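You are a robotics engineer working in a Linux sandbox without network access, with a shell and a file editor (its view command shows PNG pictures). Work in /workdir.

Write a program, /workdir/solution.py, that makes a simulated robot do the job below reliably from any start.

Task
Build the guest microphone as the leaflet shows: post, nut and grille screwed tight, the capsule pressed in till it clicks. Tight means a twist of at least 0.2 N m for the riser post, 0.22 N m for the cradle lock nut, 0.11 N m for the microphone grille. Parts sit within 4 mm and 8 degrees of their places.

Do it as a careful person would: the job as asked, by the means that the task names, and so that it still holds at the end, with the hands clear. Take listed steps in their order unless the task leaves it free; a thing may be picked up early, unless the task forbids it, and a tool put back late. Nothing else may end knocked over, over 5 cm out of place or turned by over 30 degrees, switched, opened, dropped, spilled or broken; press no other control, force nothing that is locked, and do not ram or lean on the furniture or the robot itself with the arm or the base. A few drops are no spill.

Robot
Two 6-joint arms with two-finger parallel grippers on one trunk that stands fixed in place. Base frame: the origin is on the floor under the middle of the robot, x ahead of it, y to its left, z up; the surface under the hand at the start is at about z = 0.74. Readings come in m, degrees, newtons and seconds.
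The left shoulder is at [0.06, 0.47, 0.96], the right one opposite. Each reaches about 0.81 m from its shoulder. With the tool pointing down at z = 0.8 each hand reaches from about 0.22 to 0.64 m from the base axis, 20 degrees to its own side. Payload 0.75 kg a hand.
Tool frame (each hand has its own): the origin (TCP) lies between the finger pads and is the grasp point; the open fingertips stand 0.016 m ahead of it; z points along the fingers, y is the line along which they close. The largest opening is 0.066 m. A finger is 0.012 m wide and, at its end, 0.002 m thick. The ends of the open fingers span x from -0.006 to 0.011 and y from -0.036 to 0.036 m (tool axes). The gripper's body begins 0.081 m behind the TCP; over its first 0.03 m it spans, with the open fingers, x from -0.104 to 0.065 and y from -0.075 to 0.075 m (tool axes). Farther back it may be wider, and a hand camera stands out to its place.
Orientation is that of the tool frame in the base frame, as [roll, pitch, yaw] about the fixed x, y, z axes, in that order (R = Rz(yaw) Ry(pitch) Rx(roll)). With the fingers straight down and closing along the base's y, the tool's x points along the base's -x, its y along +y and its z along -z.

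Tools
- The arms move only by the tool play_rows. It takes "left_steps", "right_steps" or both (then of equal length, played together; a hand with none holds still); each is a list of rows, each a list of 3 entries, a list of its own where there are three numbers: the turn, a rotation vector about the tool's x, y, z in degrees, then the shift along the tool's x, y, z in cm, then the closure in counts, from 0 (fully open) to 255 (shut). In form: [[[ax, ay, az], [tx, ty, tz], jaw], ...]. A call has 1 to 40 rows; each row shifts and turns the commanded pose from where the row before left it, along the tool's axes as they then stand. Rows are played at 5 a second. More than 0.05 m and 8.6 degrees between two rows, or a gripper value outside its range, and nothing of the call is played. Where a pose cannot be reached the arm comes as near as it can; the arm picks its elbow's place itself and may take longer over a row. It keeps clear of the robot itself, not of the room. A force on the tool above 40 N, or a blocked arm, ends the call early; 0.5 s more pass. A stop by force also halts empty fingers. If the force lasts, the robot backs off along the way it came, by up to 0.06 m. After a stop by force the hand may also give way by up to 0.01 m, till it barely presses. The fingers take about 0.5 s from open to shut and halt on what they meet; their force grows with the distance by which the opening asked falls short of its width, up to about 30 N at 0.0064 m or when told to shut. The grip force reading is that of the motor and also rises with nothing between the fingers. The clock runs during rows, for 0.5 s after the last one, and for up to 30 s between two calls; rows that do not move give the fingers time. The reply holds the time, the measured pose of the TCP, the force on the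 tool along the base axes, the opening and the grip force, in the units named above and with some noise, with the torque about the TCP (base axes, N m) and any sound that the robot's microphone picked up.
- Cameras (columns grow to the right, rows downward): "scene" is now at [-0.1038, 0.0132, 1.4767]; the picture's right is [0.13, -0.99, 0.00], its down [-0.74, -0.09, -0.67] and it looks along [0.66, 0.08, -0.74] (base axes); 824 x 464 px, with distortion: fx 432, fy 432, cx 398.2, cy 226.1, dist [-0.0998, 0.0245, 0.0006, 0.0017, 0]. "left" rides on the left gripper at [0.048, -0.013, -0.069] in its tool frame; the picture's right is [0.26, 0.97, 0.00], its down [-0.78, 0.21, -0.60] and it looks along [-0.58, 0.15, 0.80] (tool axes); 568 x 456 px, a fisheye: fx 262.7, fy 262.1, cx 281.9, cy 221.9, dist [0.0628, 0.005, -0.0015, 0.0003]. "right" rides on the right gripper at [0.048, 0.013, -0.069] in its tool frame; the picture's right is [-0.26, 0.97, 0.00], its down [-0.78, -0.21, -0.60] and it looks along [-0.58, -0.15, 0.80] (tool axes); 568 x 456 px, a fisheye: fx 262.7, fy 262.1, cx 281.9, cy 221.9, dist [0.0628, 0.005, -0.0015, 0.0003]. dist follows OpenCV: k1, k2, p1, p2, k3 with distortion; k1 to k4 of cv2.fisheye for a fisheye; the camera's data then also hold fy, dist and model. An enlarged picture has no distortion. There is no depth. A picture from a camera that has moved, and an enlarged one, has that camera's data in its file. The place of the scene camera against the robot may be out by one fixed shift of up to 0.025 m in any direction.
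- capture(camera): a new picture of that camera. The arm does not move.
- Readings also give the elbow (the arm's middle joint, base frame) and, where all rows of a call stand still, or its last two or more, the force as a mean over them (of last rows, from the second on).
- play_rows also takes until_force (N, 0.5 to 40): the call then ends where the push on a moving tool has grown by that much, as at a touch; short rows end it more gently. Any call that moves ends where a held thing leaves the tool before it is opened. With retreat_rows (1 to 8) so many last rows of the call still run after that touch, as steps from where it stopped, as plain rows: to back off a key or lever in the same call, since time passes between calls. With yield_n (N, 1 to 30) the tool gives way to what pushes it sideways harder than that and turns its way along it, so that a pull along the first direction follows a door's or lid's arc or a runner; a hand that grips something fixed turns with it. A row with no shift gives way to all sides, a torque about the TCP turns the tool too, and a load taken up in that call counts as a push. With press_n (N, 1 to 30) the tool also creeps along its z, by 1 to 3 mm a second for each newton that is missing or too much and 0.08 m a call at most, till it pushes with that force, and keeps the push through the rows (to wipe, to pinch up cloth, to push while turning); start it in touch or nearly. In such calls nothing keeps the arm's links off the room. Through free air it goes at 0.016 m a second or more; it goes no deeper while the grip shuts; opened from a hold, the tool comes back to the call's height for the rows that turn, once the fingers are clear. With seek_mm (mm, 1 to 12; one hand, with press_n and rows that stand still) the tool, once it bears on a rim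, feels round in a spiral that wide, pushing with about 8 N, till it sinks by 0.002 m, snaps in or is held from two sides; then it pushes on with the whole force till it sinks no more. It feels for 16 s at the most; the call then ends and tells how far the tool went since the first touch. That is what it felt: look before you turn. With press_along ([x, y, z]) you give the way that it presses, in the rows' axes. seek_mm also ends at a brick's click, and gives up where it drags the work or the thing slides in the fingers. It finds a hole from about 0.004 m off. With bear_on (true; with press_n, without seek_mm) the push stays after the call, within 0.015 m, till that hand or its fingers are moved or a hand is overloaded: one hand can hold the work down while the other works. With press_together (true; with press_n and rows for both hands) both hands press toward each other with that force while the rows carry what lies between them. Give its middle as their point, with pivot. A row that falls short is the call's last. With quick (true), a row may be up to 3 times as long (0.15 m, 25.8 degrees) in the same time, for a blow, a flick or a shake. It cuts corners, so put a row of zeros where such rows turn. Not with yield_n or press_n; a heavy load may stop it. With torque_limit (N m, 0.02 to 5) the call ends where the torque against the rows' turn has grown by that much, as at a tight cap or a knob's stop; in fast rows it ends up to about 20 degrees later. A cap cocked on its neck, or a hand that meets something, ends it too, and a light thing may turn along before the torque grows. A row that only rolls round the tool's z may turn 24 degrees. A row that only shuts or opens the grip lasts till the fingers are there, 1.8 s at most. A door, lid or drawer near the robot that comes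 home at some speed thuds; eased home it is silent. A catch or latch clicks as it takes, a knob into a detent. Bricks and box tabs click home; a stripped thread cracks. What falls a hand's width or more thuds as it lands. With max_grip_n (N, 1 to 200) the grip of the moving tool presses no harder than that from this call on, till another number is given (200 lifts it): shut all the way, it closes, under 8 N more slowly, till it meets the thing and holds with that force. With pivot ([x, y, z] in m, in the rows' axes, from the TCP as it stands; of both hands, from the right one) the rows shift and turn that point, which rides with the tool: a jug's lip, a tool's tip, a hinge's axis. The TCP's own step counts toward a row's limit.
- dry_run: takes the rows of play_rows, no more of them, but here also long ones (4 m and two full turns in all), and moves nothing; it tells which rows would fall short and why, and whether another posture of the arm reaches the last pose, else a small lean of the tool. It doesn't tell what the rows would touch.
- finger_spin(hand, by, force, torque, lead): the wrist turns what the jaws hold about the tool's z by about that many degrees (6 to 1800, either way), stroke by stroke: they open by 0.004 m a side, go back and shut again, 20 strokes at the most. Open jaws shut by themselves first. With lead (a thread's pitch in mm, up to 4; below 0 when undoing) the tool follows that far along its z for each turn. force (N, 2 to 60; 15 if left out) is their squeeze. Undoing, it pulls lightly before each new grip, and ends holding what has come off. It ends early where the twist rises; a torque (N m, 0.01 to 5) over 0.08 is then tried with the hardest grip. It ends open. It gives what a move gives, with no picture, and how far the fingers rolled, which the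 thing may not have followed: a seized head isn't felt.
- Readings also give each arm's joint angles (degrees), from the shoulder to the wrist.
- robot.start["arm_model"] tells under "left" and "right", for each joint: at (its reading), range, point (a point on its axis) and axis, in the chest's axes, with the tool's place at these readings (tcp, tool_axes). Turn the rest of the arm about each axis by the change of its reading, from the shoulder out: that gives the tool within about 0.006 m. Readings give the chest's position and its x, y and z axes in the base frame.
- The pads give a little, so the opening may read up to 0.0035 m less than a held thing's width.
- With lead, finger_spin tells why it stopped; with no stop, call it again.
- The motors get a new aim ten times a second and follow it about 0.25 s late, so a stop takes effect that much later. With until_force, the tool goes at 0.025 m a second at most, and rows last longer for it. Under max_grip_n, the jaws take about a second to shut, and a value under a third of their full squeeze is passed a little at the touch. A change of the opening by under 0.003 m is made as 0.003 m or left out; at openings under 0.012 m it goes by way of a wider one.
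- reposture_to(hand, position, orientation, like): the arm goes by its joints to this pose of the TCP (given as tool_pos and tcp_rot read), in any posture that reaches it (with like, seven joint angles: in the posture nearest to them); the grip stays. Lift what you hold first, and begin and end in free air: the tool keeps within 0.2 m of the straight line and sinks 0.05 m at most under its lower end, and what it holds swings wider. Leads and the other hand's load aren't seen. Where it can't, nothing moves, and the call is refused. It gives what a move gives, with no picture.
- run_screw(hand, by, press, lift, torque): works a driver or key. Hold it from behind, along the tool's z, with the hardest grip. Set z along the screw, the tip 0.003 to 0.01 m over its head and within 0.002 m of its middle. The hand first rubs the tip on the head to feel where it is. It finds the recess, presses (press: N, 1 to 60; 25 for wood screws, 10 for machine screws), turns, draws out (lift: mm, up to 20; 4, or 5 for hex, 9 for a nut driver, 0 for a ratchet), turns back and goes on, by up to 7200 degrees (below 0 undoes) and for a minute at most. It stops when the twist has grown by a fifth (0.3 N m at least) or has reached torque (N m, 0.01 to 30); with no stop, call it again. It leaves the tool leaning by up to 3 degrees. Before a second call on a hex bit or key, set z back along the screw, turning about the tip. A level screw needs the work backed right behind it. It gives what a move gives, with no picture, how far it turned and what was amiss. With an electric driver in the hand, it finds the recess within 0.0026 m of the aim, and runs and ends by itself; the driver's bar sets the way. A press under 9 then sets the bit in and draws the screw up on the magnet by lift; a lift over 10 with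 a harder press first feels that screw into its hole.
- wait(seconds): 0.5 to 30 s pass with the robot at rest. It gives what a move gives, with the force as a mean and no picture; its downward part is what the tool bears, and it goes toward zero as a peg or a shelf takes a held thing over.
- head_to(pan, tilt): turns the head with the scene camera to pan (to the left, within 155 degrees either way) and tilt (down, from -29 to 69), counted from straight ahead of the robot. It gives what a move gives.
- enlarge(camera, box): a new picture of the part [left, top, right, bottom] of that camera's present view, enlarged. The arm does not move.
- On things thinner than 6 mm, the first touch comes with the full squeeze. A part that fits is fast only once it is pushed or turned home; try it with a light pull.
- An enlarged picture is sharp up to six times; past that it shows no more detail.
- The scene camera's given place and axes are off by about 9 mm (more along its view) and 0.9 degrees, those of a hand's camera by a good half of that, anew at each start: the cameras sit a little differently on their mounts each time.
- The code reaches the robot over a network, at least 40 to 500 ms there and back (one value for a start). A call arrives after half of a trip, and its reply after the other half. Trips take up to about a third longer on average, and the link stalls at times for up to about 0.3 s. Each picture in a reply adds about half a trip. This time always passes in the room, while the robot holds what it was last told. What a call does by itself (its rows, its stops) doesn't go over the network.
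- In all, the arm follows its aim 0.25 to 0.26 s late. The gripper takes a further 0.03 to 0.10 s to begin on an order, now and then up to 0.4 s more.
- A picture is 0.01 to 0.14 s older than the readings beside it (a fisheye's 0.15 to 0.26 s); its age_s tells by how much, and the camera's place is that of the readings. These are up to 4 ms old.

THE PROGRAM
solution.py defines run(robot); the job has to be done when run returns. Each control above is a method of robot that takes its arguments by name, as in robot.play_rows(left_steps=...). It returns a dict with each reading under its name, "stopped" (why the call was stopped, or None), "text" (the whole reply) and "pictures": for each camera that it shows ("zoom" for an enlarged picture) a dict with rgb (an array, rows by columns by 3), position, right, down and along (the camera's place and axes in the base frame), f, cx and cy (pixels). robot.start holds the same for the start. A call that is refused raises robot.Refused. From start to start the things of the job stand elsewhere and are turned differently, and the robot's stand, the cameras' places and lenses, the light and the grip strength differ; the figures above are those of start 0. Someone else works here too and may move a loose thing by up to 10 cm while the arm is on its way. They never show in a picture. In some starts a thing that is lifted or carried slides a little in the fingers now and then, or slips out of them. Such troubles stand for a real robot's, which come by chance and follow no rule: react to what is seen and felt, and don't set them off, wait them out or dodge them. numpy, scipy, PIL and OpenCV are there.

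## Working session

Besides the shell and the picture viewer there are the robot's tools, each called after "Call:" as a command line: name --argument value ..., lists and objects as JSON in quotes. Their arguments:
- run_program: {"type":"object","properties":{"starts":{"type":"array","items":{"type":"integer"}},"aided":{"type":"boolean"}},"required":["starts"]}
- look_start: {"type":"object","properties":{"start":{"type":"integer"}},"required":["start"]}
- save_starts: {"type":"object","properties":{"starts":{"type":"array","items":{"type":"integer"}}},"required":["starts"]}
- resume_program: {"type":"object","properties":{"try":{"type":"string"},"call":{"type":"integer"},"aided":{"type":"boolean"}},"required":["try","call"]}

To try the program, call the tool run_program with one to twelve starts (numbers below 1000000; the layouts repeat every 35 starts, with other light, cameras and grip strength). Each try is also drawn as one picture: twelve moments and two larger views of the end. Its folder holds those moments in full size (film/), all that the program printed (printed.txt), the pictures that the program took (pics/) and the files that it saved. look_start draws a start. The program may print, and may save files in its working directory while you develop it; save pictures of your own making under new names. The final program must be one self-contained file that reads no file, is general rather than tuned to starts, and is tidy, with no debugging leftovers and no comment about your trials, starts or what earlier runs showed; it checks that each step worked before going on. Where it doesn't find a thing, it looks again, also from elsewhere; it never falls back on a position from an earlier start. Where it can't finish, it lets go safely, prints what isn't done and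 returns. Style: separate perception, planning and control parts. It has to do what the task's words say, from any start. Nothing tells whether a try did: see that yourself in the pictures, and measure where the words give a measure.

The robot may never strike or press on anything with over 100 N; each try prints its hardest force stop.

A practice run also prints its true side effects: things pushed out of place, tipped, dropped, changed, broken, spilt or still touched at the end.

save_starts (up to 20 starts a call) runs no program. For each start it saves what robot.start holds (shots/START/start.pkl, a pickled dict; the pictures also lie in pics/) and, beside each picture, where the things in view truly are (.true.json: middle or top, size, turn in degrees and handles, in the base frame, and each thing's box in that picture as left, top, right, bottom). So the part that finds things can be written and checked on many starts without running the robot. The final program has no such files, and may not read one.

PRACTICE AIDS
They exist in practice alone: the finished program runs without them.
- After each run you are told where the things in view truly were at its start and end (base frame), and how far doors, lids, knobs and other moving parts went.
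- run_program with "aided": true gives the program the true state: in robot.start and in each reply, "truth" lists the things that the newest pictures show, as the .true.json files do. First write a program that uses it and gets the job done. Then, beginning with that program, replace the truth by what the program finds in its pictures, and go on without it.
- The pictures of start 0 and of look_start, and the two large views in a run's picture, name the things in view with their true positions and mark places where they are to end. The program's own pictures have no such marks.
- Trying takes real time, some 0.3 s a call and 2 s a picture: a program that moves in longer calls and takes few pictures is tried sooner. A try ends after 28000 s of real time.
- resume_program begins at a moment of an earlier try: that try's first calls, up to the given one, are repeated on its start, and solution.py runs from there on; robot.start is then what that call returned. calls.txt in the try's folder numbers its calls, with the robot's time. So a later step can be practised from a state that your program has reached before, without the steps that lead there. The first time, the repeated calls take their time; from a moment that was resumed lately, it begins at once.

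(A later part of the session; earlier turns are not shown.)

View /workdir/dev/v/a.png

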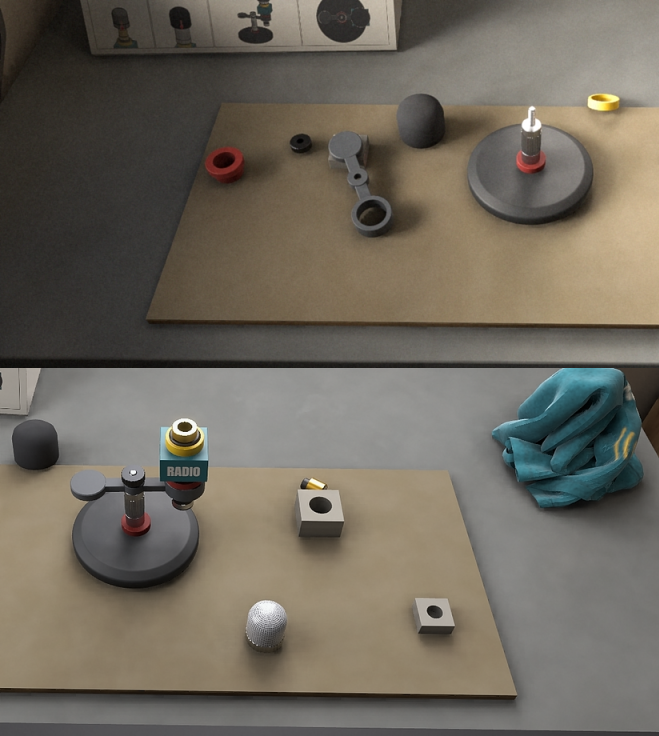

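```bash
cd /workdir/dev; wc -l src/*.py; cat src/a_head.py src/c_models.py
```

```text
    38 src/a_head.py
   293 src/b_geometry.py
   390 src/c_models.py
   238 src/d_vision.py
    96 src/e_calibration.py
   104 src/f_finder.py
   164 src/g_sight.py
   106 src/h_paths.py
   189 src/i_grasps.py
   149 src/j_postures.py
   215 src/k_arm.py
   334 src/l_skills.py
   307 src/m_fitter.py
   168 src/n_job.py
  2791 total
"""Builds the guest microphone with two arms and three cameras.

The file has five parts: geometry, the models of the parts and of the robot,
perception, planning and control. The job itself comes last.

Lengths are in metres and angles in degrees, save the drawings of the parts,
which are in millimetres. The frame of all world poses is the base frame as
pinned to the parts board, whose top is the plane z = BOARD_Z.
"""
import contextlib
import copy
import heapq
import itertools
from collections import Counter
from functools import cache, cached_property

import cv2
import numpy as np
from scipy.spatial import ConvexHull, cKDTree
from scipy.spatial.transform import Rotation

cv2.setNumThreads(1)


class Trouble(Exception):
    """A step has not worked."""


class Slip(Trouble):
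    """What a hand held has left it."""


class Cramped(Trouble):
    """No hand has room at a place."""

    def __init__(self, message, place):
        super().__init__(message)
        self.place = place


# =============================================================================
# Models: the parts, the work place and the robot
# =============================================================================

TABLE_Z, BOARD_Z, FOOT_Z = 0.74, 0.75, 0.772


def tube(bore, radius, height, chamfer, at=(0, 0)):
    return Lathe([(bore, height / 2, 0), (bore, 0, 1), (radius - chamfer, 0, 0), (radius, chamfer, 0),
                  (radius, height - chamfer, 0), (radius - chamfer, height, 0), (bore, height, 1),
                  (bore, height / 2, 0)], at)


def bored_block(half, height, bore):
    return (block((-half, half), (-half, half), (0, height)),
            Lathe([(bore + 1, height, 0), (bore, height, 1), (bore, height - 5, 0)]))


SHAPES = {
    "board": Shape(block((-160, 160), (-400, 400), (-10, 0))),
    "foot": Shape(Lathe([(0, 0, 0), (72.5, 0, 0), (74.9, 2.5, 0), (74.9, 14.3, 0), (63.8, 21.1, 0.5), (0, 24, 0)]),
                  Lathe([(3.8, 23.8, 0), (3.8, 42.8, 0), (2.6, 44, 0), (0, 44, 0)])),
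    "post socket": Shape(*bored_block(20.9, 16, 12)),
    "barrel socket": Shape(*bored_block(24.9, 30, 13.3)),
    "capsule socket": Shape(*bored_block(17.9, 16, 8.2)),
    "washer": Shape(tube(4.25, 16.85, 9, 0.5)),
    "post": Shape(Lathe([(0, 10, 0), (4.3, 10, 0), (4.3, 0, 1), (10.4, 0, 0), (11, 0.6, 0), (11, 55.4, 0),
                         (10.4, 56, 0), (3.7, 56, 1), (3.7, 80.2, 0), (2.9, 81, 0), (0, 81, 0)])),
    "cradle": Shape(tube(4.15, 11.85, 11, 0.3), tube(16.95, 22.4, 18, 0.3, (56, 0)),
                    Lathe([(0, 0, 0), (20, 0, 0), (20, 8.9, 1), (0, 8.9, 0)], (-50, 0)),
                    block((8, 37), (-6.8, 6.8), (0, 8.9)), block((-35, -8), (-6.8, 6.8), (0, 8.9))),
    "nut": Shape(Lathe([(4, 6, 0), (4, 0, 1), (7.5, 0, 0), (7.5, 4.5, 0), (12.7, 4.5, 0), (12.7, 13, 1), (4, 13, 1),
                        (4, 6, 0)])),
    "bush": Shape(Lathe([(12.8, 12, 0), (12.8, 0, 1), (14.8, 0, 0), (15.4, 0.6, 0), (15.4, 16, 0), (20.8, 16, 0),
                         (21.4, 16.6, 0), (21.4, 24.4, 0), (20.8, 25, 0), (12.8, 25, 1), (12.8, 12, 0)])),
    "barrel": Shape(Lathe([(0, 0, 0), (11.1, 0, 0), (12.2, 1.1, 0), (12.2, 54, 0), (17.3, 54, 0), (18.35, 55, 0),
                           (18.35, 61, 0), (17.3, 62, 0), (15.85, 62, 0), (15.85, 107.2, 0), (14.7, 108.3, 0),
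                           (12.8, 108.3, 1), (12.8, 118, 1), (7.4, 118, 1), (7.4, 108, 0), (0, 108, 0)])),
    "flag": Shape(*bored_block(24.9, 32, 16.6)),
    "ring": Shape(tube(16.35, 19.9, 11, 0.4)),
    "capsule": Shape(Lathe([(0, 0, 0), (6.7, 0, 0), (7.3, 0.6, 0), (7.3, 8.8, 0), (11.4, 8.8, 1), (11.4, 27.7, 0),
                            (10.1, 29, 0), (0, 29, 0)])),
    "grille": Shape(Lathe([(0, 8, 0), (13, 8, 0), (13, 0, 1), (20.7, 0, 0), (20.7, 11.3, 0), (20.5, 11.5, 0),
                           (20.5, 36, 0), (19, 41, 0), (14, 45.7, 0), (0, 47.3, 0)])),
    "windscreen": Shape(Lathe([(0, 30, 0), (21, 30, 0), (21, 0, 1), (26, 0, 0), (28.9, 2.9, 0), (28.9, 34.3, 0),
                               (26, 43, 0), (19, 48.4, 0), (0, 51.6, 0)])),
}

# The colours of the parts against that of the board: means and spreads of the
# logarithms of red to green, of blue to green and of green.
RED, TEAL = ((0.6, 0.1, -0.7), (0.2, 0.2, 0.9)), ((-0.55, 0.2, -0.2), (0.25, 0.15, 1.0))
YELLOW, GOLD = ((0.05, -0.75, 0.1), (0.17, 0.35, 0.9)), ((0.12, -0.55, -0.1), (0.13, 0.3, 0.8))
DARK, BRIGHT = ((-0.07, 0.15, -0.8), (0.08, 0.1, 0.55)), ((-0.07, 0.13, 0.1), (0.08, 0.1, 0.7))
TINTS = {"foot": DARK, "flag": TEAL, "bush": RED, "washer": RED, "ring": YELLOW, "cradle": DARK, "barrel": DARK,
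         "capsule": GOLD, "windscreen": DARK, "grille": BRIGHT, "nut": DARK, "post": BRIGHT}

# What is fixed to the board, and where it stands from the middle of the board's top (mm).
FIXTURES = {"board": (0, 0), "post socket": (70, 220), "barrel socket": (70, -220), "capsule socket": (-70, -330)}


class Part:
    """How a part is built in.

    Its seat is at a place on its base, and rim is the radius and the height of
    the face on which it may be pressed. Above the seat, it hangs clear of all
    else from the height clear on, fits closely below the height guide, and a
    thread or a catch holds it up at the height stop. A part that does not stay
    round between the fingers is let slide in.
    """

    def __init__(self, base, place, rim, clear, guide=None, stop=0, slides=False):
        self.base, self.place, self.rim, self.slides = base, np.array(place) * MM, np.array(rim) * MM, slides
        self.clear, self.guide, self.stop = clear * MM, (guide or clear) * MM, stop * MM


# The parts in the order of the leaflet.
PARTS = {
    "washer": Part("foot", (0, 0, 23.5), (11, 9), 20.5),
    "post": Part("foot", (0, 0, 32.5), (8, 56), 11.5, stop=5.5),
    "cradle": Part("post", (0, 0, 56), (9, 11), 25),
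    "nut": Part("post", (0, 0, 67), (9, 13), 14, stop=8),
    "bush": Part("cradle", (56, 0, 2), (17, 25), 16, slides=True),
    "barrel": Part("bush", (0, 0, -29), (10, 118), 54),
    "flag": Part("barrel", (0, 0, 62), (22, 32), 56, 46.3),
    "ring": Part("barrel", (0, 0, 94), (18.5, 11), 24, 14.3),
    "capsule": Part("barrel", (0, 0, 109.2), (0, 29), 8.8, stop=1.6),
    "grille": Part("barrel", (0, 0, 108.3), (0, 47), 29.9, 9.7, stop=3.3),
    "windscreen": Part("grille", (0, 0, 11.6), (12, 49.5), 36, 28, slides=True),
}
PITCH = 1.25 * MM
CRADLE_YAW = -90.0

# The parts whose turn about their axis matters, with the angle after which they look the same.
PERIODS = {"cradle": 360, "flag": 90}
REVERSIBLE = ("washer", "flag", "ring")

# The hand frame has the tool's axes, with x = 0 in the middle of the fingertips.
HAND_IN_TOOL = np.array([3.1 * MM, 0, 0.7 * MM, 0, 0.3, 0])
FULL_GAP = 0.066


class Fingertip(Hull):
    """The wedge of a finger. Only the edges that start at its tip are real."""

    def __init__(self, corners):
        super().__init__(corners)
        real = (self.ends[:, :, 2] > 0).any(axis=1)
        self.ends, self.sides = self.ends[real], self.sides[real]


def finger(side):
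    wedge = [(5, 0.1, 15.5), (5, 1, 15.5), (-5, 0.1, 15), (-5, 1, 15), (16, 5.8, -40), (16, 24.9, -38),
             (-29.1, 6.7, -56), (-25, 24, -38)]
    root = [(x, y, z) for y in (8.5, 25)
            for x, z in ((14, -39), (22, -46), (25.5, -57), (22, -82), (-33, -82), (-33, -56))]
    return Shape(Fingertip(np.array(wedge) * [1, side, 1]), Hull(np.array(root) * [1, side, 1], 0))


FINGERS = {side: finger(side) for side in (1, -1)}


def palm(side):
    """The rail, the motor, the camera on its stalk and the housing opposite it."""
    rail = [(x, y * flip, z) for x, y in ((-32, 77), (20, 77), (30, 15)) for flip in (1, -1) for z in (-82, -106)]
    housing = [(x, y, z) for y in (-24, 24)
               for x, z in ((-30, -108), (-74, -100), (-116, -116), (-106, -148), (-30, -146))]
    camera = [(x, y - 13 * side, z) for y in (-12, 12) for x, z in ((25, -92), (36, -76), (52, -63), (65, -78), (54, -92))]
    return Shape(Hull(rail, 0), block((-32, 24), (-22, 22), (-225, -106), 0), Hull(housing, 0), Hull(camera, 0))


SIDES = {"left": 1, "right": -1}
PALMS = {hand: palm(side) for hand, side in SIDES.items()}
FOREARM = Shape(block((-45, 35), (-32, 32), (-110, 30), 0), block((-22, 22), (-22, 22), (-330, -110), 0))

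UPPER_ARM, FOREARM_LENGTH, HAND_LENGTH = np.hypot(0.3, 0.06), 0.3, 0.1997
ELBOW_OFFSET = np.degrees(np.arctan2(0.06, 0.3))
JOINT_LOW = np.array([-170, -100, 20, -165, 13, -165.0])
JOINT_HIGH = np.array([170, 71, 165, 165, 103, 165.0])
STEADY_ELBOW = 45
AIM_LOW, AIM_HIGH = JOINT_LOW - 2, JOINT_HIGH + [2, -1.1, 2, 2, 2, 2]


def shoulder(hand):
    return np.array([0.06, 0.47 * SIDES[hand], 0.96])


def links(hand, joints):
    """The poses of the forearm (at the wrist) and of the tool for the six joint angles."""
    waist, lift, elbow, roll, pitch, spin = joints
    forearm = rot_z(waist) @ rot_y(lift + elbow)
    wrist = shoulder(hand) + rot_z(waist) @ rot_y(lift + ELBOW_OFFSET)[:, 2] * UPPER_ARM + forearm[:, 2] * FOREARM_LENGTH
    forearm = forearm @ rot_z(roll)
    tool = forearm @ rot_y(pitch) @ rot_z(spin)
    return make_pose(wrist, forearm), make_pose(wrist + tool[:, 2] * HAND_LENGTH, tool)


def tool_pose(hand, joints):
    return links(hand, joints)[1]


def tool_joints(hand, pose):
    """The joint angles for a tool pose. Out of reach, the elbow comes out straight."""
    wrist = pose[:3, 3] - pose[:3, 2] * HAND_LENGTH - shoulder(hand)
    cosine = (wrist @ wrist - UPPER_ARM ** 2 - FOREARM_LENGTH ** 2) / (2 * UPPER_ARM * FOREARM_LENGTH)
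    bend = np.arccos(min(max(cosine, -1), 1))
    lift = np.degrees(np.arctan2(np.hypot(wrist[0], wrist[1]), wrist[2]) - np.arctan2(
        FOREARM_LENGTH * np.sin(bend), UPPER_ARM + FOREARM_LENGTH * np.cos(bend))) - ELBOW_OFFSET
    waist, elbow = azimuth(wrist), np.degrees(bend) + ELBOW_OFFSET
    rest = (rot_z(waist) @ rot_y(lift + elbow)).T @ pose[:3, :3]
    return np.array([waist, lift, elbow, azimuth(rest[:, 2]), angle_between(rest[:, 2], UP),
                     azimuth([-rest[2, 0], rest[2, 1]])])


def joint_margin(joints):
    return np.minimum(joints - JOINT_LOW, JOINT_HIGH - joints).min()


def awkwardness(stops):
    """The cost of working through some postures: near a joint's limit, or so stretched that the hand is unsteady."""
    return 6 / (min(map(joint_margin, stops)) + 2) + max(STEADY_ELBOW - stops[0][2], 0) / 12


def leaning(place, heading, lean, roll=0.0):
    """A hand pose whose fingers lean from straight down toward a heading."""
    return make_pose(place, rot_z(heading) @ rot_y(180 - lean) @ rot_z(roll))


def finger_bodies(pose, gap, carrier=None):
    return [Body("finger", shape, pose @ make_pose([0, side * gap / 2, 0]), carrier) for side, shape in FINGERS.items()]


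class World:
    """What stands where. A part that is built in rides on its base, and so all of them on the foot."""

    def __init__(self, board_place):
        self.bodies = {name: Body(name, SHAPES[name], make_pose(board_place + np.r_[at, 0] * MM))
                       for name, at in FIXTURES.items()}
        self.built, self.misses = [], []

    def __getitem__(self, name):
        return self.bodies[name]

    def __contains__(self, name):
        return name in self.bodies

    def put(self, name, pose):
        self.bodies[name] = Body(name, SHAPES[name], pose)

    def forget(self, name):
        if name not in self.built:
            self.bodies.pop(name, None)

    def others(self, *names):
        return [body for name, body in self.bodies.items() if name not in names]

    def loose(self):
        """The names of the parts that are known and not yet built in."""
        return [name for name in PARTS if name in self and name not in self.built]

    def outside(self, points):
        """How far each point lies beyond the edge of the board."""
        board = self["board"]
        return (abs(points - board.place) - board.shape.high)[..., :2].max(axis=-1)

    def edge(self):
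        """Points all round the edge of the board's top."""
        corners = self["board"].place + self["board"].shape.high * [[1, 1, 0], [-1, 1, 0], [-1, -1, 0], [1, -1, 0]]
        return np.vstack([np.linspace(corners[k - 1], corners[k], 100) for k in range(4)])

    def ground(self, points, margin=0.0):
        """The height of the board or the table under each point."""
        return np.where(self.outside(points) < margin, BOARD_Z, TABLE_Z)

    def over_foot(self, points):
        return np.linalg.norm((points - self["foot"].place)[..., :2], axis=-1) < 0.066 if "foot" in self else False

    def likelihood(self, body):
        """How readily a loose part is believed to lie as it does: upright, on the board and in no other thing.

        Places where it has been missed before count for less.
        """
        cloud = apply(body.pose, body.shape.cloud)
        if any((other.shape.distance(apply(inverse(other.pose), cloud)) < -3 * MM).mean() > 0.15
               for other in self.others("board", body.name)):
            return 0.0
        odd = 0.03 * (body.axis[2] < 0.999) + 0.05 * (body.axis[2] < -0.2)
        missed = sum(name == body.name and np.linalg.norm(place - body.middle) < 0.03 for name, place in self.misses)
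        return 0.85 ** missed * (1 - odd) / (1 + (max(self.outside(body.middle), 0) / 0.16) ** 2)

    def seat(self, name):
        """The pose in which a part belongs."""
        base = self[PARTS[name].base]
        yaw = (azimuth(self["cradle"].pose[:, 0]) + CRADLE_YAW) / 2 if name == "flag" else CRADLE_YAW
        return make_pose(apply(base.pose, PARTS[name].place), rot_between(UP, base.axis) @ rot_z(yaw))

    def foreseen(self, name):
        """The world as it will be when a part's turn has come."""
        world = copy.copy(self)
        world.bodies = dict(self.bodies)
        for earlier in itertools.takewhile(name.__ne__, PARTS):
            world.put(earlier, world.seat(earlier))
        return world

    def on_seat(self, name, height=0.0):
        """The pose of a part at a height right above its seat, turned about its axis as it is."""
        seat = self.seat(name)
        return seat @ make_pose(height * UP, rot_z(azimuth((inverse(seat) @ self[name].pose)[:, 0])))

    def misfit(self, name):
        """How a part lies against its seat: sideways, in height, in tilt and in its turn about the axis."""
        local = inverse(self.seat(name)) @ self[name].pose
        middle = apply(local, SHAPES[name].middle * UP)
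        turn = wrap(azimuth(local[:, 0]), PERIODS[name]) if name in PERIODS else 0.0
        return np.hypot(middle[0], middle[1]), local[2, 3], angle_between(local[:3, 2], UP), turn

    def engaged(self, name):
        """Whether a part is far enough on the way to its seat to be guided; at a thread or a catch, also straight."""
        sideways, height, tilt, _ = self.misfit(name)
        part = PARTS[name]
        return sideways < 4 * MM and tilt < (7 if part.stop else 28) and height < part.guide - 2.5 * MM

    def sunken(self, name):
        """Whether a part is thought to stand below its seat, where it cannot be."""
        return PARTS[name].base in self and self.misfit(name)[0] < 8 * MM and self.misfit(name)[1] < -3 * MM

    def seated(self, name):
        sideways, height, tilt, _ = self.misfit(name)
        return sideways < 3 * MM and tilt < 4.5 and abs(height) < 2 * MM

    def nominal(self, body):
        """The offset of a body if it sat exactly on its seat, turned as it is. Only built-in parts have one of their own."""
        if body.name not in self.built:
            return body.offset
        return make_pose(PARTS[body.name].place, rot_z(azimuth(body.offset[:, 0])))

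    def turns(self, body, offset):
        """An offset of a body and, if it is built in and can swivel, the same at other turns."""
        period = PERIODS.get(body.name, 1) if body.name in self.built else 1
        return [offset @ make_pose(rotation=rot_z(angle)) for angle in np.arange(0, period, 22.5)]

    def build_in(self, name):
        self[name].ride(self[PARTS[name].base])
        self.built.append(name)
        self[name].offset = self.nominal(self[name])

    def play(self):
        """The spreads of the things in the microphone that can shift or turn without a hand on them."""
        play = {"foot": spread([2, 2, 0.01], 0.001), "cradle": spread(0.05, [0.2, 0.2, 2]),
                "bush": spread([0.6, 0.6, 0.1], 0.1), "barrel": spread([0.8, 0.8, 0.2], [0.8, 0.8, 0.01]),
                "flag": spread([0.3, 0.3, 0.1], [0.1, 0.1, 2])}
        return {self[name]: play[name] for name in play if name in self.built or name == "foot" and name in self}


FIRM, TIGHT, SNUG, LIGHT, GENTLE = 34, 28, 14, 9, 2.5


class Grip:
    """Where the fingers may take a part: on the line through x (mm) along its axis, at some heights (mm).

    The first height is the best. headings are the ways that the hand may face
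    about that line, by default all. roll turns it about its fingers, which at 90
    degrees close along the axis. A makeshift grip only serves to move the part.
    A soft part is held with a small force or, if it stands upright, only pinched
    by so many millimetres.
    """

    def __init__(self, width, heights, x=0, headings=range(0, 360, 10), roll=0, makeshift=False, pinch=0, force=FIRM):
        self.width, self.heights, self.x = width * MM, np.array(heights) * MM, x * MM
        self.headings, self.roll, self.makeshift = headings, roll, makeshift or roll != 0
        self.pinch, self.force, self.soft = pinch * MM, force, pinch > 0 or force < LIGHT

    def fits(self, gap):
        """Whether fingers that have closed to a gap can be holding the part."""
        least = 0.55 * self.width if self.soft or self.makeshift else self.width - 4.5 * MM
        return least < gap < self.width + 2.5 * MM


GRIPS = {
    "washer": [Grip(33.7, (7, 9, 11), pinch=4, force=LIGHT)],
    "post": [Grip(22, (38, 46, 30)), Grip(22, (20, 9), makeshift=True), Grip(7.4, (66,), makeshift=True)],
    "cradle": [Grip(23.7, (8, 10.5), 0, (0, 180, 15, -15, 165, -165))],
    "nut": [Grip(25.4, (10, 12)), Grip(25.4, (5.5,), makeshift=True)],
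    "bush": [Grip(42.8, (21.5,), pinch=5, force=GENTLE), Grip(30.8, (8, 4.5), makeshift=True, force=GENTLE)],
    "barrel": [Grip(31.7, (88, 98, 76))],
    "flag": [Grip(49.8, (18, 25), 0, (0, 90, 180, 270))],
    "ring": [Grip(39.8, (8, 10.5))],
    "capsule": [Grip(22.8, (21, 24)), Grip(22.8, (14,), makeshift=True)],
    "grille": [Grip(41, (22, 30))],
    "windscreen": [Grip(57.8, (22, 29), force=GENTLE)],
}
# The grips of last resort, for a part that lies awkwardly: endwise, askew or off its middle.
ODD_GRIPS = {
    "washer": [Grip(9, (4.5,), roll=90, force=LIGHT)],
    "post": [Grip(31, (28,), roll=roll) for roll in (30, -30)],
    "cradle": [*(Grip(width, (height,), x, range(0, 360, 30), makeshift=True)
                 for width, height, x in ((44.8, 12, 56), (40, 6, -50))), Grip(8.9, (4.5,), -50, range(0, 360, 20), 90)],
    "nut": [Grip(13, (6.5,), roll=90)],
    "bush": [Grip(25, (12.5,), roll=90, force=GENTLE)],
    "barrel": [Grip(24.4, (35,), makeshift=True), *(Grip(42, (80,), roll=roll) for roll in (30, -30))],
    "flag": [Grip(32, (16,), roll=90),
             *(Grip(58, (18, 27), 0, range(skew, 360, 90), makeshift=True) for skew in (22, 68))],
    "ring": [Grip(11, (5.5,), roll=90)],
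    "capsule": [Grip(29, (14.5,), roll=90), *(Grip(32, (19,), roll=roll) for roll in (30, -30))],
    "grille": [Grip(47, (23.5,), roll=90), *(Grip(53, (22,), roll=roll) for roll in (30, -30))],
    "windscreen": [Grip(51, (25.5,), roll=90, force=GENTLE), Grip(57.8, (33,), makeshift=True, force=GENTLE)],
}
# The grips by which a part that is built in is swivelled about its axis.
SWIVEL_GRIPS = {"cradle": [Grip(44.8, (12,), 56), Grip(40, (6,), -50)], "flag": GRIPS["flag"]}
# The grips by which a threaded part is run down, and by which it is tightened: on its flats, where it has any.
SPIN_GRIPS = {"post": Grip(22, (38,)), "nut": Grip(25.4, (11.5,)), "grille": Grip(41, (22,))}
TIGHT_GRIPS = {"post": Grip(21.5, (9,)), "nut": Grip(24.5, (11,)), "grille": Grip(41, (22,))}
TAIL_GRIP = Grip(24.4, (8,))
GRIP_POINT = np.array([0, 0, 10 * MM])


@cache
def resting_poses(name):
    """The poses in which a part rests on the plane z = 0, the upright one first."""
    shape = SHAPES[name]
    section = np.unique(shape.corners[:, 1:].round(5), axis=0)
    hull, poses = ConvexHull(section), []
    for (first, last), (y, z, offset) in zip(hull.simplices, hull.equations):
        along = (section[[first, last]] - shape.middle[1:]) @ [-z, y]
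        if y > -1e-6 and along.min() < -MM < MM < along.max() and np.ptp(along) > 5.5 * MM:
            tip = rot_y(angle_between([0, y, z], -UP)) @ rot_z(-90 if y > 1e-6 else 0)
            middle = tip @ shape.middle
            poses.append(make_pose([-middle[0], -middle[1], -offset], tip))
    return sorted((pose for pose in poses if pose[2, 2] > -0.99 or name not in REVERSIBLE), key=lambda pose: -pose[2, 2])
```

```bash
cd /workdir/dev; cat src/i_grasps.py src/j_postures.py
```

```text
# =============================================================================
# Planning: grasps and regrasps
# =============================================================================

HOVER = 0.035
LEANS = range(-160, 161, 5)


class Grasp:
    """One way to hold a part at a stand: the hand's pose in the part's frame, its opening and its cost."""

    def __init__(self, stand, arm, grip, lean, pose, opening, cost):
        self.stand, self.arm, self.grip, self.lean = stand, arm, grip, lean
        self.pose, self.opening, self.cost = pose, opening, cost

    def shun(self):
        """Makes grasps like this one dearer from now on."""
        self.arm.failures[self.stand.name, self.lean // 30] += 1


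class Stand:
    """A pose of a part, which the hand comes down to from rise above, and the grasps that it allows."""

    def __init__(self, rooms, name, pose, rise=HOVER, cost=0.0, final=False):
        self.rooms, self.name, self.pose, self.rise, self.cost, self.final = rooms, name, pose, rise, cost, final
        self.known = {}

    def grasp(self, hand, kind):
        """The cheapest grasp of a kind, or None."""
        if (hand, kind) not in self.known:
            self.known[hand, kind] = self.best_grasp(self.rooms[hand], *kind)
        return self.known[hand, kind]

    def least_cost(self, kinds, enough=0.0):
        """The cost of the cheapest grasp of any of some kinds, or of the first one that is cheap enough."""
        least = np.inf
        for kind, hand in itertools.product(kinds, self.rooms):
            if least > enough and self.grasp(hand, kind):
                least = min(least, self.grasp(hand, kind).cost)
        return least

    def best_grasp(self, room, grip, rank, lean, headings):
        if self.final and grip.makeshift:
            return None
        options, penalty = [], 0.15 * rank + 0.5 * grip.makeshift + 0.5 * (grip.roll != 0)
        penalty += 0.4 * room.arm.failures[self.name, lean // 30]
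        for heading in headings:
            pose = grasp_pose(grip, rank, lean, heading)
            hand = self.pose @ pose
            if hand[2, 2] < -0.15 and abs(hand[2, 1]) < 0.4:
                stops = reachable(room.arm, hand, self.rise)
                if stops:
                    options.append((awkwardness(stops) + 6 * hand[2, 1] ** 2 + penalty, stops, pose))
        best = None
        for cost, stops, pose in sorted(options, key=lambda option: option[0]):
            if best and best.cost < cost + 0.35:
                break
            for spare, extra in ((11 * MM, 0), (6 * MM, 1)):
                opening, clearance = min(grip.width + spare, FULL_GAP), 0.015
                for joints in stops:
                    if clearance > 2 * MM:
                        clearance = room.clearance(joints, opening, clearance)
                if clearance > 2 * MM:
                    total = cost + extra + 4 * MM / clearance
                    if not best or total < best.cost:
                        best = Grasp(self, room.arm, grip, lean, pose, opening, total)
                if clearance > 2 * MM or clearance < -3 * MM:
                    break
        return best


@cache
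def grasp_pose(grip, rank, lean, heading):
    return leaning([grip.x, 0, grip.heights[rank]], heading, lean, grip.roll) @ make_pose(-GRIP_POINT)


def grasp_kinds(name, *tables):
    """The grasps of a part by the grips in some tables, grouped into those that its symmetry makes alike."""
    return [(grip, rank, lean, headings) for table in tables for grip in table[name]
            for rank in range(len(grip.heights)) for lean in ((90, -90) if grip.roll == 90 else LEANS)
            for headings in ([(each,) for each in grip.headings] if name == "cradle" or table is SWIVEL_GRIPS
                             else [grip.headings])]


def reachable(arm, pose, rise):
    """The joint angles at a pose and above it, if the arm can come straight down to it."""
    stops = []
    for share in (0, 1, 0.4):
        stops.append(arm.model.joints(shifted(pose, share * rise * UP)))
        if joint_margin(stops[-1]) < 2 or abs(stops[-1] - stops[0]).max() > 50:
            return None
    return stops


def free_spots(world, name, hand, count):
    """Places on the board with room about them, at an easy reach of a hand."""
    grid = twist_grid((0, 0.11, 0.015), (1, 0.35, 0.015))[:, :3] + world["board"].place
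    cloud = np.vstack([apply(body.pose, body.shape.cloud[::3]) for body in world.others("board", name)])
    room = cKDTree(cloud[:, :2]).query(grid[:, :2])[0] - SHAPES[name].radius
    reach = np.linalg.norm((grid - shoulder(hand))[:, :2], axis=1)
    scores = np.where(room > 8 * MM, 1 + np.minimum(room, 0.05) / 0.05 - ((reach - 0.43) / 0.2) ** 2, 0)
    return grid[best_apart(scores, grid, 0.07, count)]


def side_stands(world, rooms, name):
    """Stands at which a part may be set down to take it anew."""
    stands = []
    for hand in SIDES:
        for spot in free_spots(world, name, hand, 2):
            for rest in resting_poses(name):
                upright, lying = rest[2, 2] > 0.99, abs(rest[2, 2]) < 0.5
                yaws = range(0, 360, 60) if lying or name == "cradle" else (0, 45) if name == "flag" else (0,)
                for yaw in yaws if upright or lying else ():
                    pose = make_pose(spot, rot_z(azimuth(spot - shoulder(hand)) + yaw)) @ rest
                    stands.append(Stand({hand: rooms[hand]} if lying else rooms, name, pose, cost=2.0 + 0.5 * lying))
    return stands


def tipping_stands(world, rooms, name):
    """Stands at which a part that lies upside down or on its side is set on an edge, from where it tips over."""
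    stands, now = [], angle_between(world[name].axis, UP)
    tilts = [side * tilt for tilt in (40, 55, 70, 85, 100) for side in (1, -1) if tilt < now - 15]
    for hand in SIDES:
        for spot in free_spots(world, name, hand, 2):
            for tilt, yaw, spin in itertools.product(tilts, range(0, 360, 45), (0, 90) if name == "cradle" else (0,)):
                rotation = rot_z(azimuth(spot - shoulder(hand)) + yaw) @ rot_y(tilt) @ rot_z(spin)
                low = (SHAPES[name].corners @ rotation.T)[:, 2].min()
                place = spot - rotation @ SHAPES[name].middle * [1, 1, 0] - low * UP
                stands.append(Stand({hand: rooms[hand]}, name, make_pose(place, rotation), cost=abs(tilt) / 20))
    return sorted(stands, key=lambda stand: stand.cost)


def plan_step(start, stands, kinds):
    """The cheapest single move from a stand to any of some others, or None."""
    best, least = None, np.inf
    for stand in stands:
        move = cheapest_move(start, stand, kinds) if stand.cost + 1.5 < least else None
        if move and move[0].cost + move[1].cost + stand.cost < least:
            best, least = move, move[0].cost + move[1].cost + stand.cost
    return best


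def plan_move(start, goal, sides, kinds):
    """The first move of the cheapest way from a stand to the goal: the grasps at its two ends."""
    order = itertools.count()
    queue, done = [(0.0, next(order), 0.0, start, None, None)], set()
    while queue:
        _, _, spent, stand, target, first = heapq.heappop(queue)
        if target is None:
            if stand.final:
                return first
            if stand not in done:
                done.add(stand)
                for target in (goal, *sides):
                    ahead = spent + target.cost + (1 if target.final else 2.5)
                    heapq.heappush(queue, (ahead, next(order), spent, stand, target, first))
        elif target not in done:
            move = cheapest_move(stand, target, kinds)
            if move:
                spent += move[0].cost + move[1].cost + target.cost
                heapq.heappush(queue, (spent + 1.5 * (not target.final), next(order), spent, target, None, first or move))
    return None


def cheapest_move(source, target, kinds):
    """The cheapest grasp that two stands share, as it is at each."""
    lead = target if target.final else source
    best, least = None, np.inf
    options = [(lead.grasp(hand, kind), hand, kind) for hand in SIDES if hand in source.rooms and hand in target.rooms
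               for kind in kinds]
    for grasp, hand, kind in sorted((option for option in options if option[0]), key=lambda option: option[0].cost):
        if grasp.cost + 0.7 > least:
            break
        move = source.grasp(hand, kind), target.grasp(hand, kind)
        if all(move) and move[0].cost + move[1].cost < least:
            best, least = move, move[0].cost + move[1].cost
    return best


def aligned(arm, hand, goal):
    """The hand pose near a planned one that brings what the arm holds to a goal."""
    part, name = hand @ arm.in_hand, arm.held.name
    rotation = rot_between(part[:3, 2], goal[:3, 2])
    if name in PERIODS:
        turn = wrap(azimuth(goal[:3, :3].T @ rotation @ part[:3, 0]), PERIODS[name])
        rotation = rot_vec(-turn * goal[:3, 2]) @ rotation
    return shifted(turned(hand, rotation, part[:3, 3]), goal[:3, 3] - part[:3, 3])


# =============================================================================
# Planning: postures for watching, turning, holding and pressing
# =============================================================================

FINGERTIP = np.array([4 * MM, 0, 15.5 * MM])
FOOTHOLD_GAP = 0.04


def park_joints(arm):
    """Where an arm hides nothing from the head."""
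    return arm.model.joints(leaning([0.30, 0.42 * SIDES[arm.hand], 1.07], 0, 0))


def watch_joints(arm, world):
    """Where an idle arm waits: off to its side, with its camera on the microphone."""
    heading = -50 * SIDES[arm.hand]
    return arm.model.joints(leaning(world["foot"].place + rot_z(heading) @ [-0.30, 0, 0.23], heading, 40))


def vantages(arm):
    """Joint angles at which a hand's camera sees its side of the board in various ways."""
    side = SIDES[arm.hand]
    for x, y, turn, lean, roll in ((0.40, 0.20, 0, 0, 0), (0.47, 0.10, 0, 30, 0), (0.38, 0.26, 0, 0, 70),
                                   (0.45, 0.08, -30, 40, 0), (0.50, 0.18, 30, 35, 0), (0.42, 0.16, 0, 10, -60),
                                   (0.50, 0.40, 0, 15, 0), (0.27, 0.17, 55, 0, 0)):
        place = np.array([x, side * y, 0.95])
        yield arm.model.joints(leaning(place, azimuth(place - shoulder(arm.hand)) + side * turn, lean, roll))


def way_out(room, pose, gap):
    """The pose to which an open hand best backs off from a grasp."""
    options = []
    for back, rise in ((45, 15), (45, 0), (25, 35), (0, 50), (30, 0)):
        shift = (rise * UP - back * pose[:3, 2]) * MM
        path = [room.arm.model.joints(shifted(pose, share * shift)) for share in (0.15, 0.35, 0.65, 1)]
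        least = min(room.clearance(joints, gap, 2 * MM) for joints in path)
        feasible = min(map(joint_margin, path)) > 0 and abs(path[-1] - path[0]).max() < 50
        options.append((least - (not feasible), -len(options), shifted(pose, shift)))
    return max(options, key=lambda option: option[:2])[2]


class Orbit:
    """The headings, from first to last clockwise, over which a leaning hand can turn an upright part."""

    def __init__(self, arm, opening, lean, first, last):
        self.arm, self.opening, self.lean, self.first, self.last = arm, opening, lean, first, last

    @property
    def span(self):
        return self.first - self.last

    def pose(self, point, heading):
        return leaning(point, heading, self.lean) @ make_pose(-GRIP_POINT)

    def steps(self, start, size):
        """The headings at the start and the end of each small step of a stroke."""
        headings = np.linspace(start, self.last, round((start - self.last) / size) + 1)
        return zip(headings, headings[1:])

    def bodies(self, point):
        """The hand and the forearm, at the ends and in the middle of a stroke."""
        return [body for heading in np.linspace(self.first, self.last, 3)
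                for body in self.arm.bodies(self.arm.model.joints(self.pose(point, heading)))]

    def arc(self, point, start, end):
        headings = np.linspace(start, end, int(abs(end - start) / 5) + 2)[1:]
        return [self.arm.model.joints(self.pose(point, heading)) for heading in headings]

    def square_to(self, heading):
        """The best start of a stroke on eight flats, to which the fingers are square at a heading."""
        start = self.first - (self.first - heading) % 45
        return start if start > self.last + 19 else self.first


def free_orbits(room, points, opening, lean, elbow):
    """The orbits at a lean about some points of an axis that are clear and keep the elbow bent."""
    arm, run, last = room.arm, [], None
    for heading in azimuth(points[0] - shoulder(arm.hand)) + np.arange(100, -101, -5):
        stops = [arm.model.joints(leaning(point, heading, lean) @ make_pose(-GRIP_POINT)) for point in points]
        free = all(joint_margin(joints) > 3 and joints[2] > elbow and room.clearance(joints, opening, 5 * MM) > 2.5 * MM
                   for joints in stops)
        run = [] if not free else run + [heading] if run and abs(stops[0] - last).max() < 18 else [heading]
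        last = stops[0]
        if run:
            yield Orbit(arm, opening, lean, run[0], run[-1])


def plan_orbit(rooms, points, opening, leans, span):
    """The orbit at the first lean that allows the span, else the widest one. A stretched arm is the last resort."""
    best = None
    for elbow, enough in ((STEADY_ELBOW, 50), (STEADY_ELBOW - 7, 40), (0, 20)):
        for lean, room in itertools.product(leans, rooms):
            for orbit in free_orbits(room, points, opening, lean, elbow):
                best = orbit if best is None or orbit.span > best.span + 1 else best
            if best and best.span > span - 1:
                break
        if best and best.span > enough - 1:
            spare = max(best.span - span, 0) / 2
            return Orbit(best.arm, opening, best.lean, best.first - spare, best.last + spare)
    raise Cramped("no hand has room to turn the part", points[0])


def plan_press(rooms, point, gap):
    """The arm and the hand pose with which the fingertips, a gap apart, best press down about a point."""
    options = []
    for room, lean, turn in itertools.product(rooms, range(0, 71, 5), (0, 15, -15, 30, -30)):
        pose = leaning(point, azimuth(point - shoulder(room.arm.hand)) + turn, lean) @ make_pose(-FINGERTIP)
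        stops = reachable(room.arm, pose, HOVER)
        if stops and room.clearance(stops[0], gap, 4 * MM) > 0.5 * MM:
            options.append((lean / 30 + abs(turn) / 20 + awkwardness(stops), room.arm, pose))
    if not options:
        raise Cramped("no hand has room to press on the part", point)
    return min(options, key=lambda option: option[0])[1:]


def plan_foothold(room, busy, foot):
    """The hand pose with which two fingertips best bear down on the foot, clear of the room of a busy hand."""
    arm, options = room.arm, []
    ahead = azimuth(foot.place - shoulder(arm.hand))
    for side, turn, lean in itertools.product(range(-100, 101, 20), range(-60, 61, 20), range(30, 61, 10)):
        point = apply(foot.pose, 21.8 * MM * UP) - rot_z(ahead + side) @ [0.046, 0, 0]
        pose = leaning(point, ahead + turn, lean) @ make_pose(-FINGERTIP)
        stops = abs(side - turn) < 41 and reachable(arm, pose, 0.02)
        if stops:
            clearance = min(room.clearance(joints, FOOTHOLD_GAP, 0.012) for joints in stops[:2])
            if clearance > 5 * MM:
                spare = max(busy.clearance(stops[0], FOOTHOLD_GAP, 0.03), 2 * MM)
                options.append((awkwardness(stops) + abs(turn) / 90 + 6 * MM / clearance + 0.02 / spare, pose))
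    if not options:
        raise Cramped("no hand has room to hold the foot", foot.place)
    return min(options, key=lambda option: option[0])[1]


def plan_hold(rooms, point, opening):
    """The arm and the hand pose that best take hold of an upright stem from the side."""
    options = []
    for room, lean, turn, roll in itertools.product(rooms, range(60, 96, 5), range(-80, 81, 10), (0, 180)):
        pose = leaning(point, azimuth(point - shoulder(room.arm.hand)) + turn, lean, roll) @ make_pose(-GRIP_POINT)
        stops = [room.arm.model.joints(pose @ make_pose(-back * UP)) for back in (0, 0.02, 0.045)]
        if min(map(joint_margin, stops)) > 3 and abs(stops[-1] - stops[0]).max() < 50:
            clearance = min(room.clearance(joints, opening, 0.015) for joints in stops)
            if clearance > 1.5 * MM:
                cost = awkwardness(stops) + 6 * MM / clearance + SIDES[room.arm.hand] * turn / 200
                options.append((cost, room.arm, pose))
    if not options:
        raise Cramped("no hand has room to hold the barrel", point)
    return min(options, key=lambda option: option[0])[1:]
```

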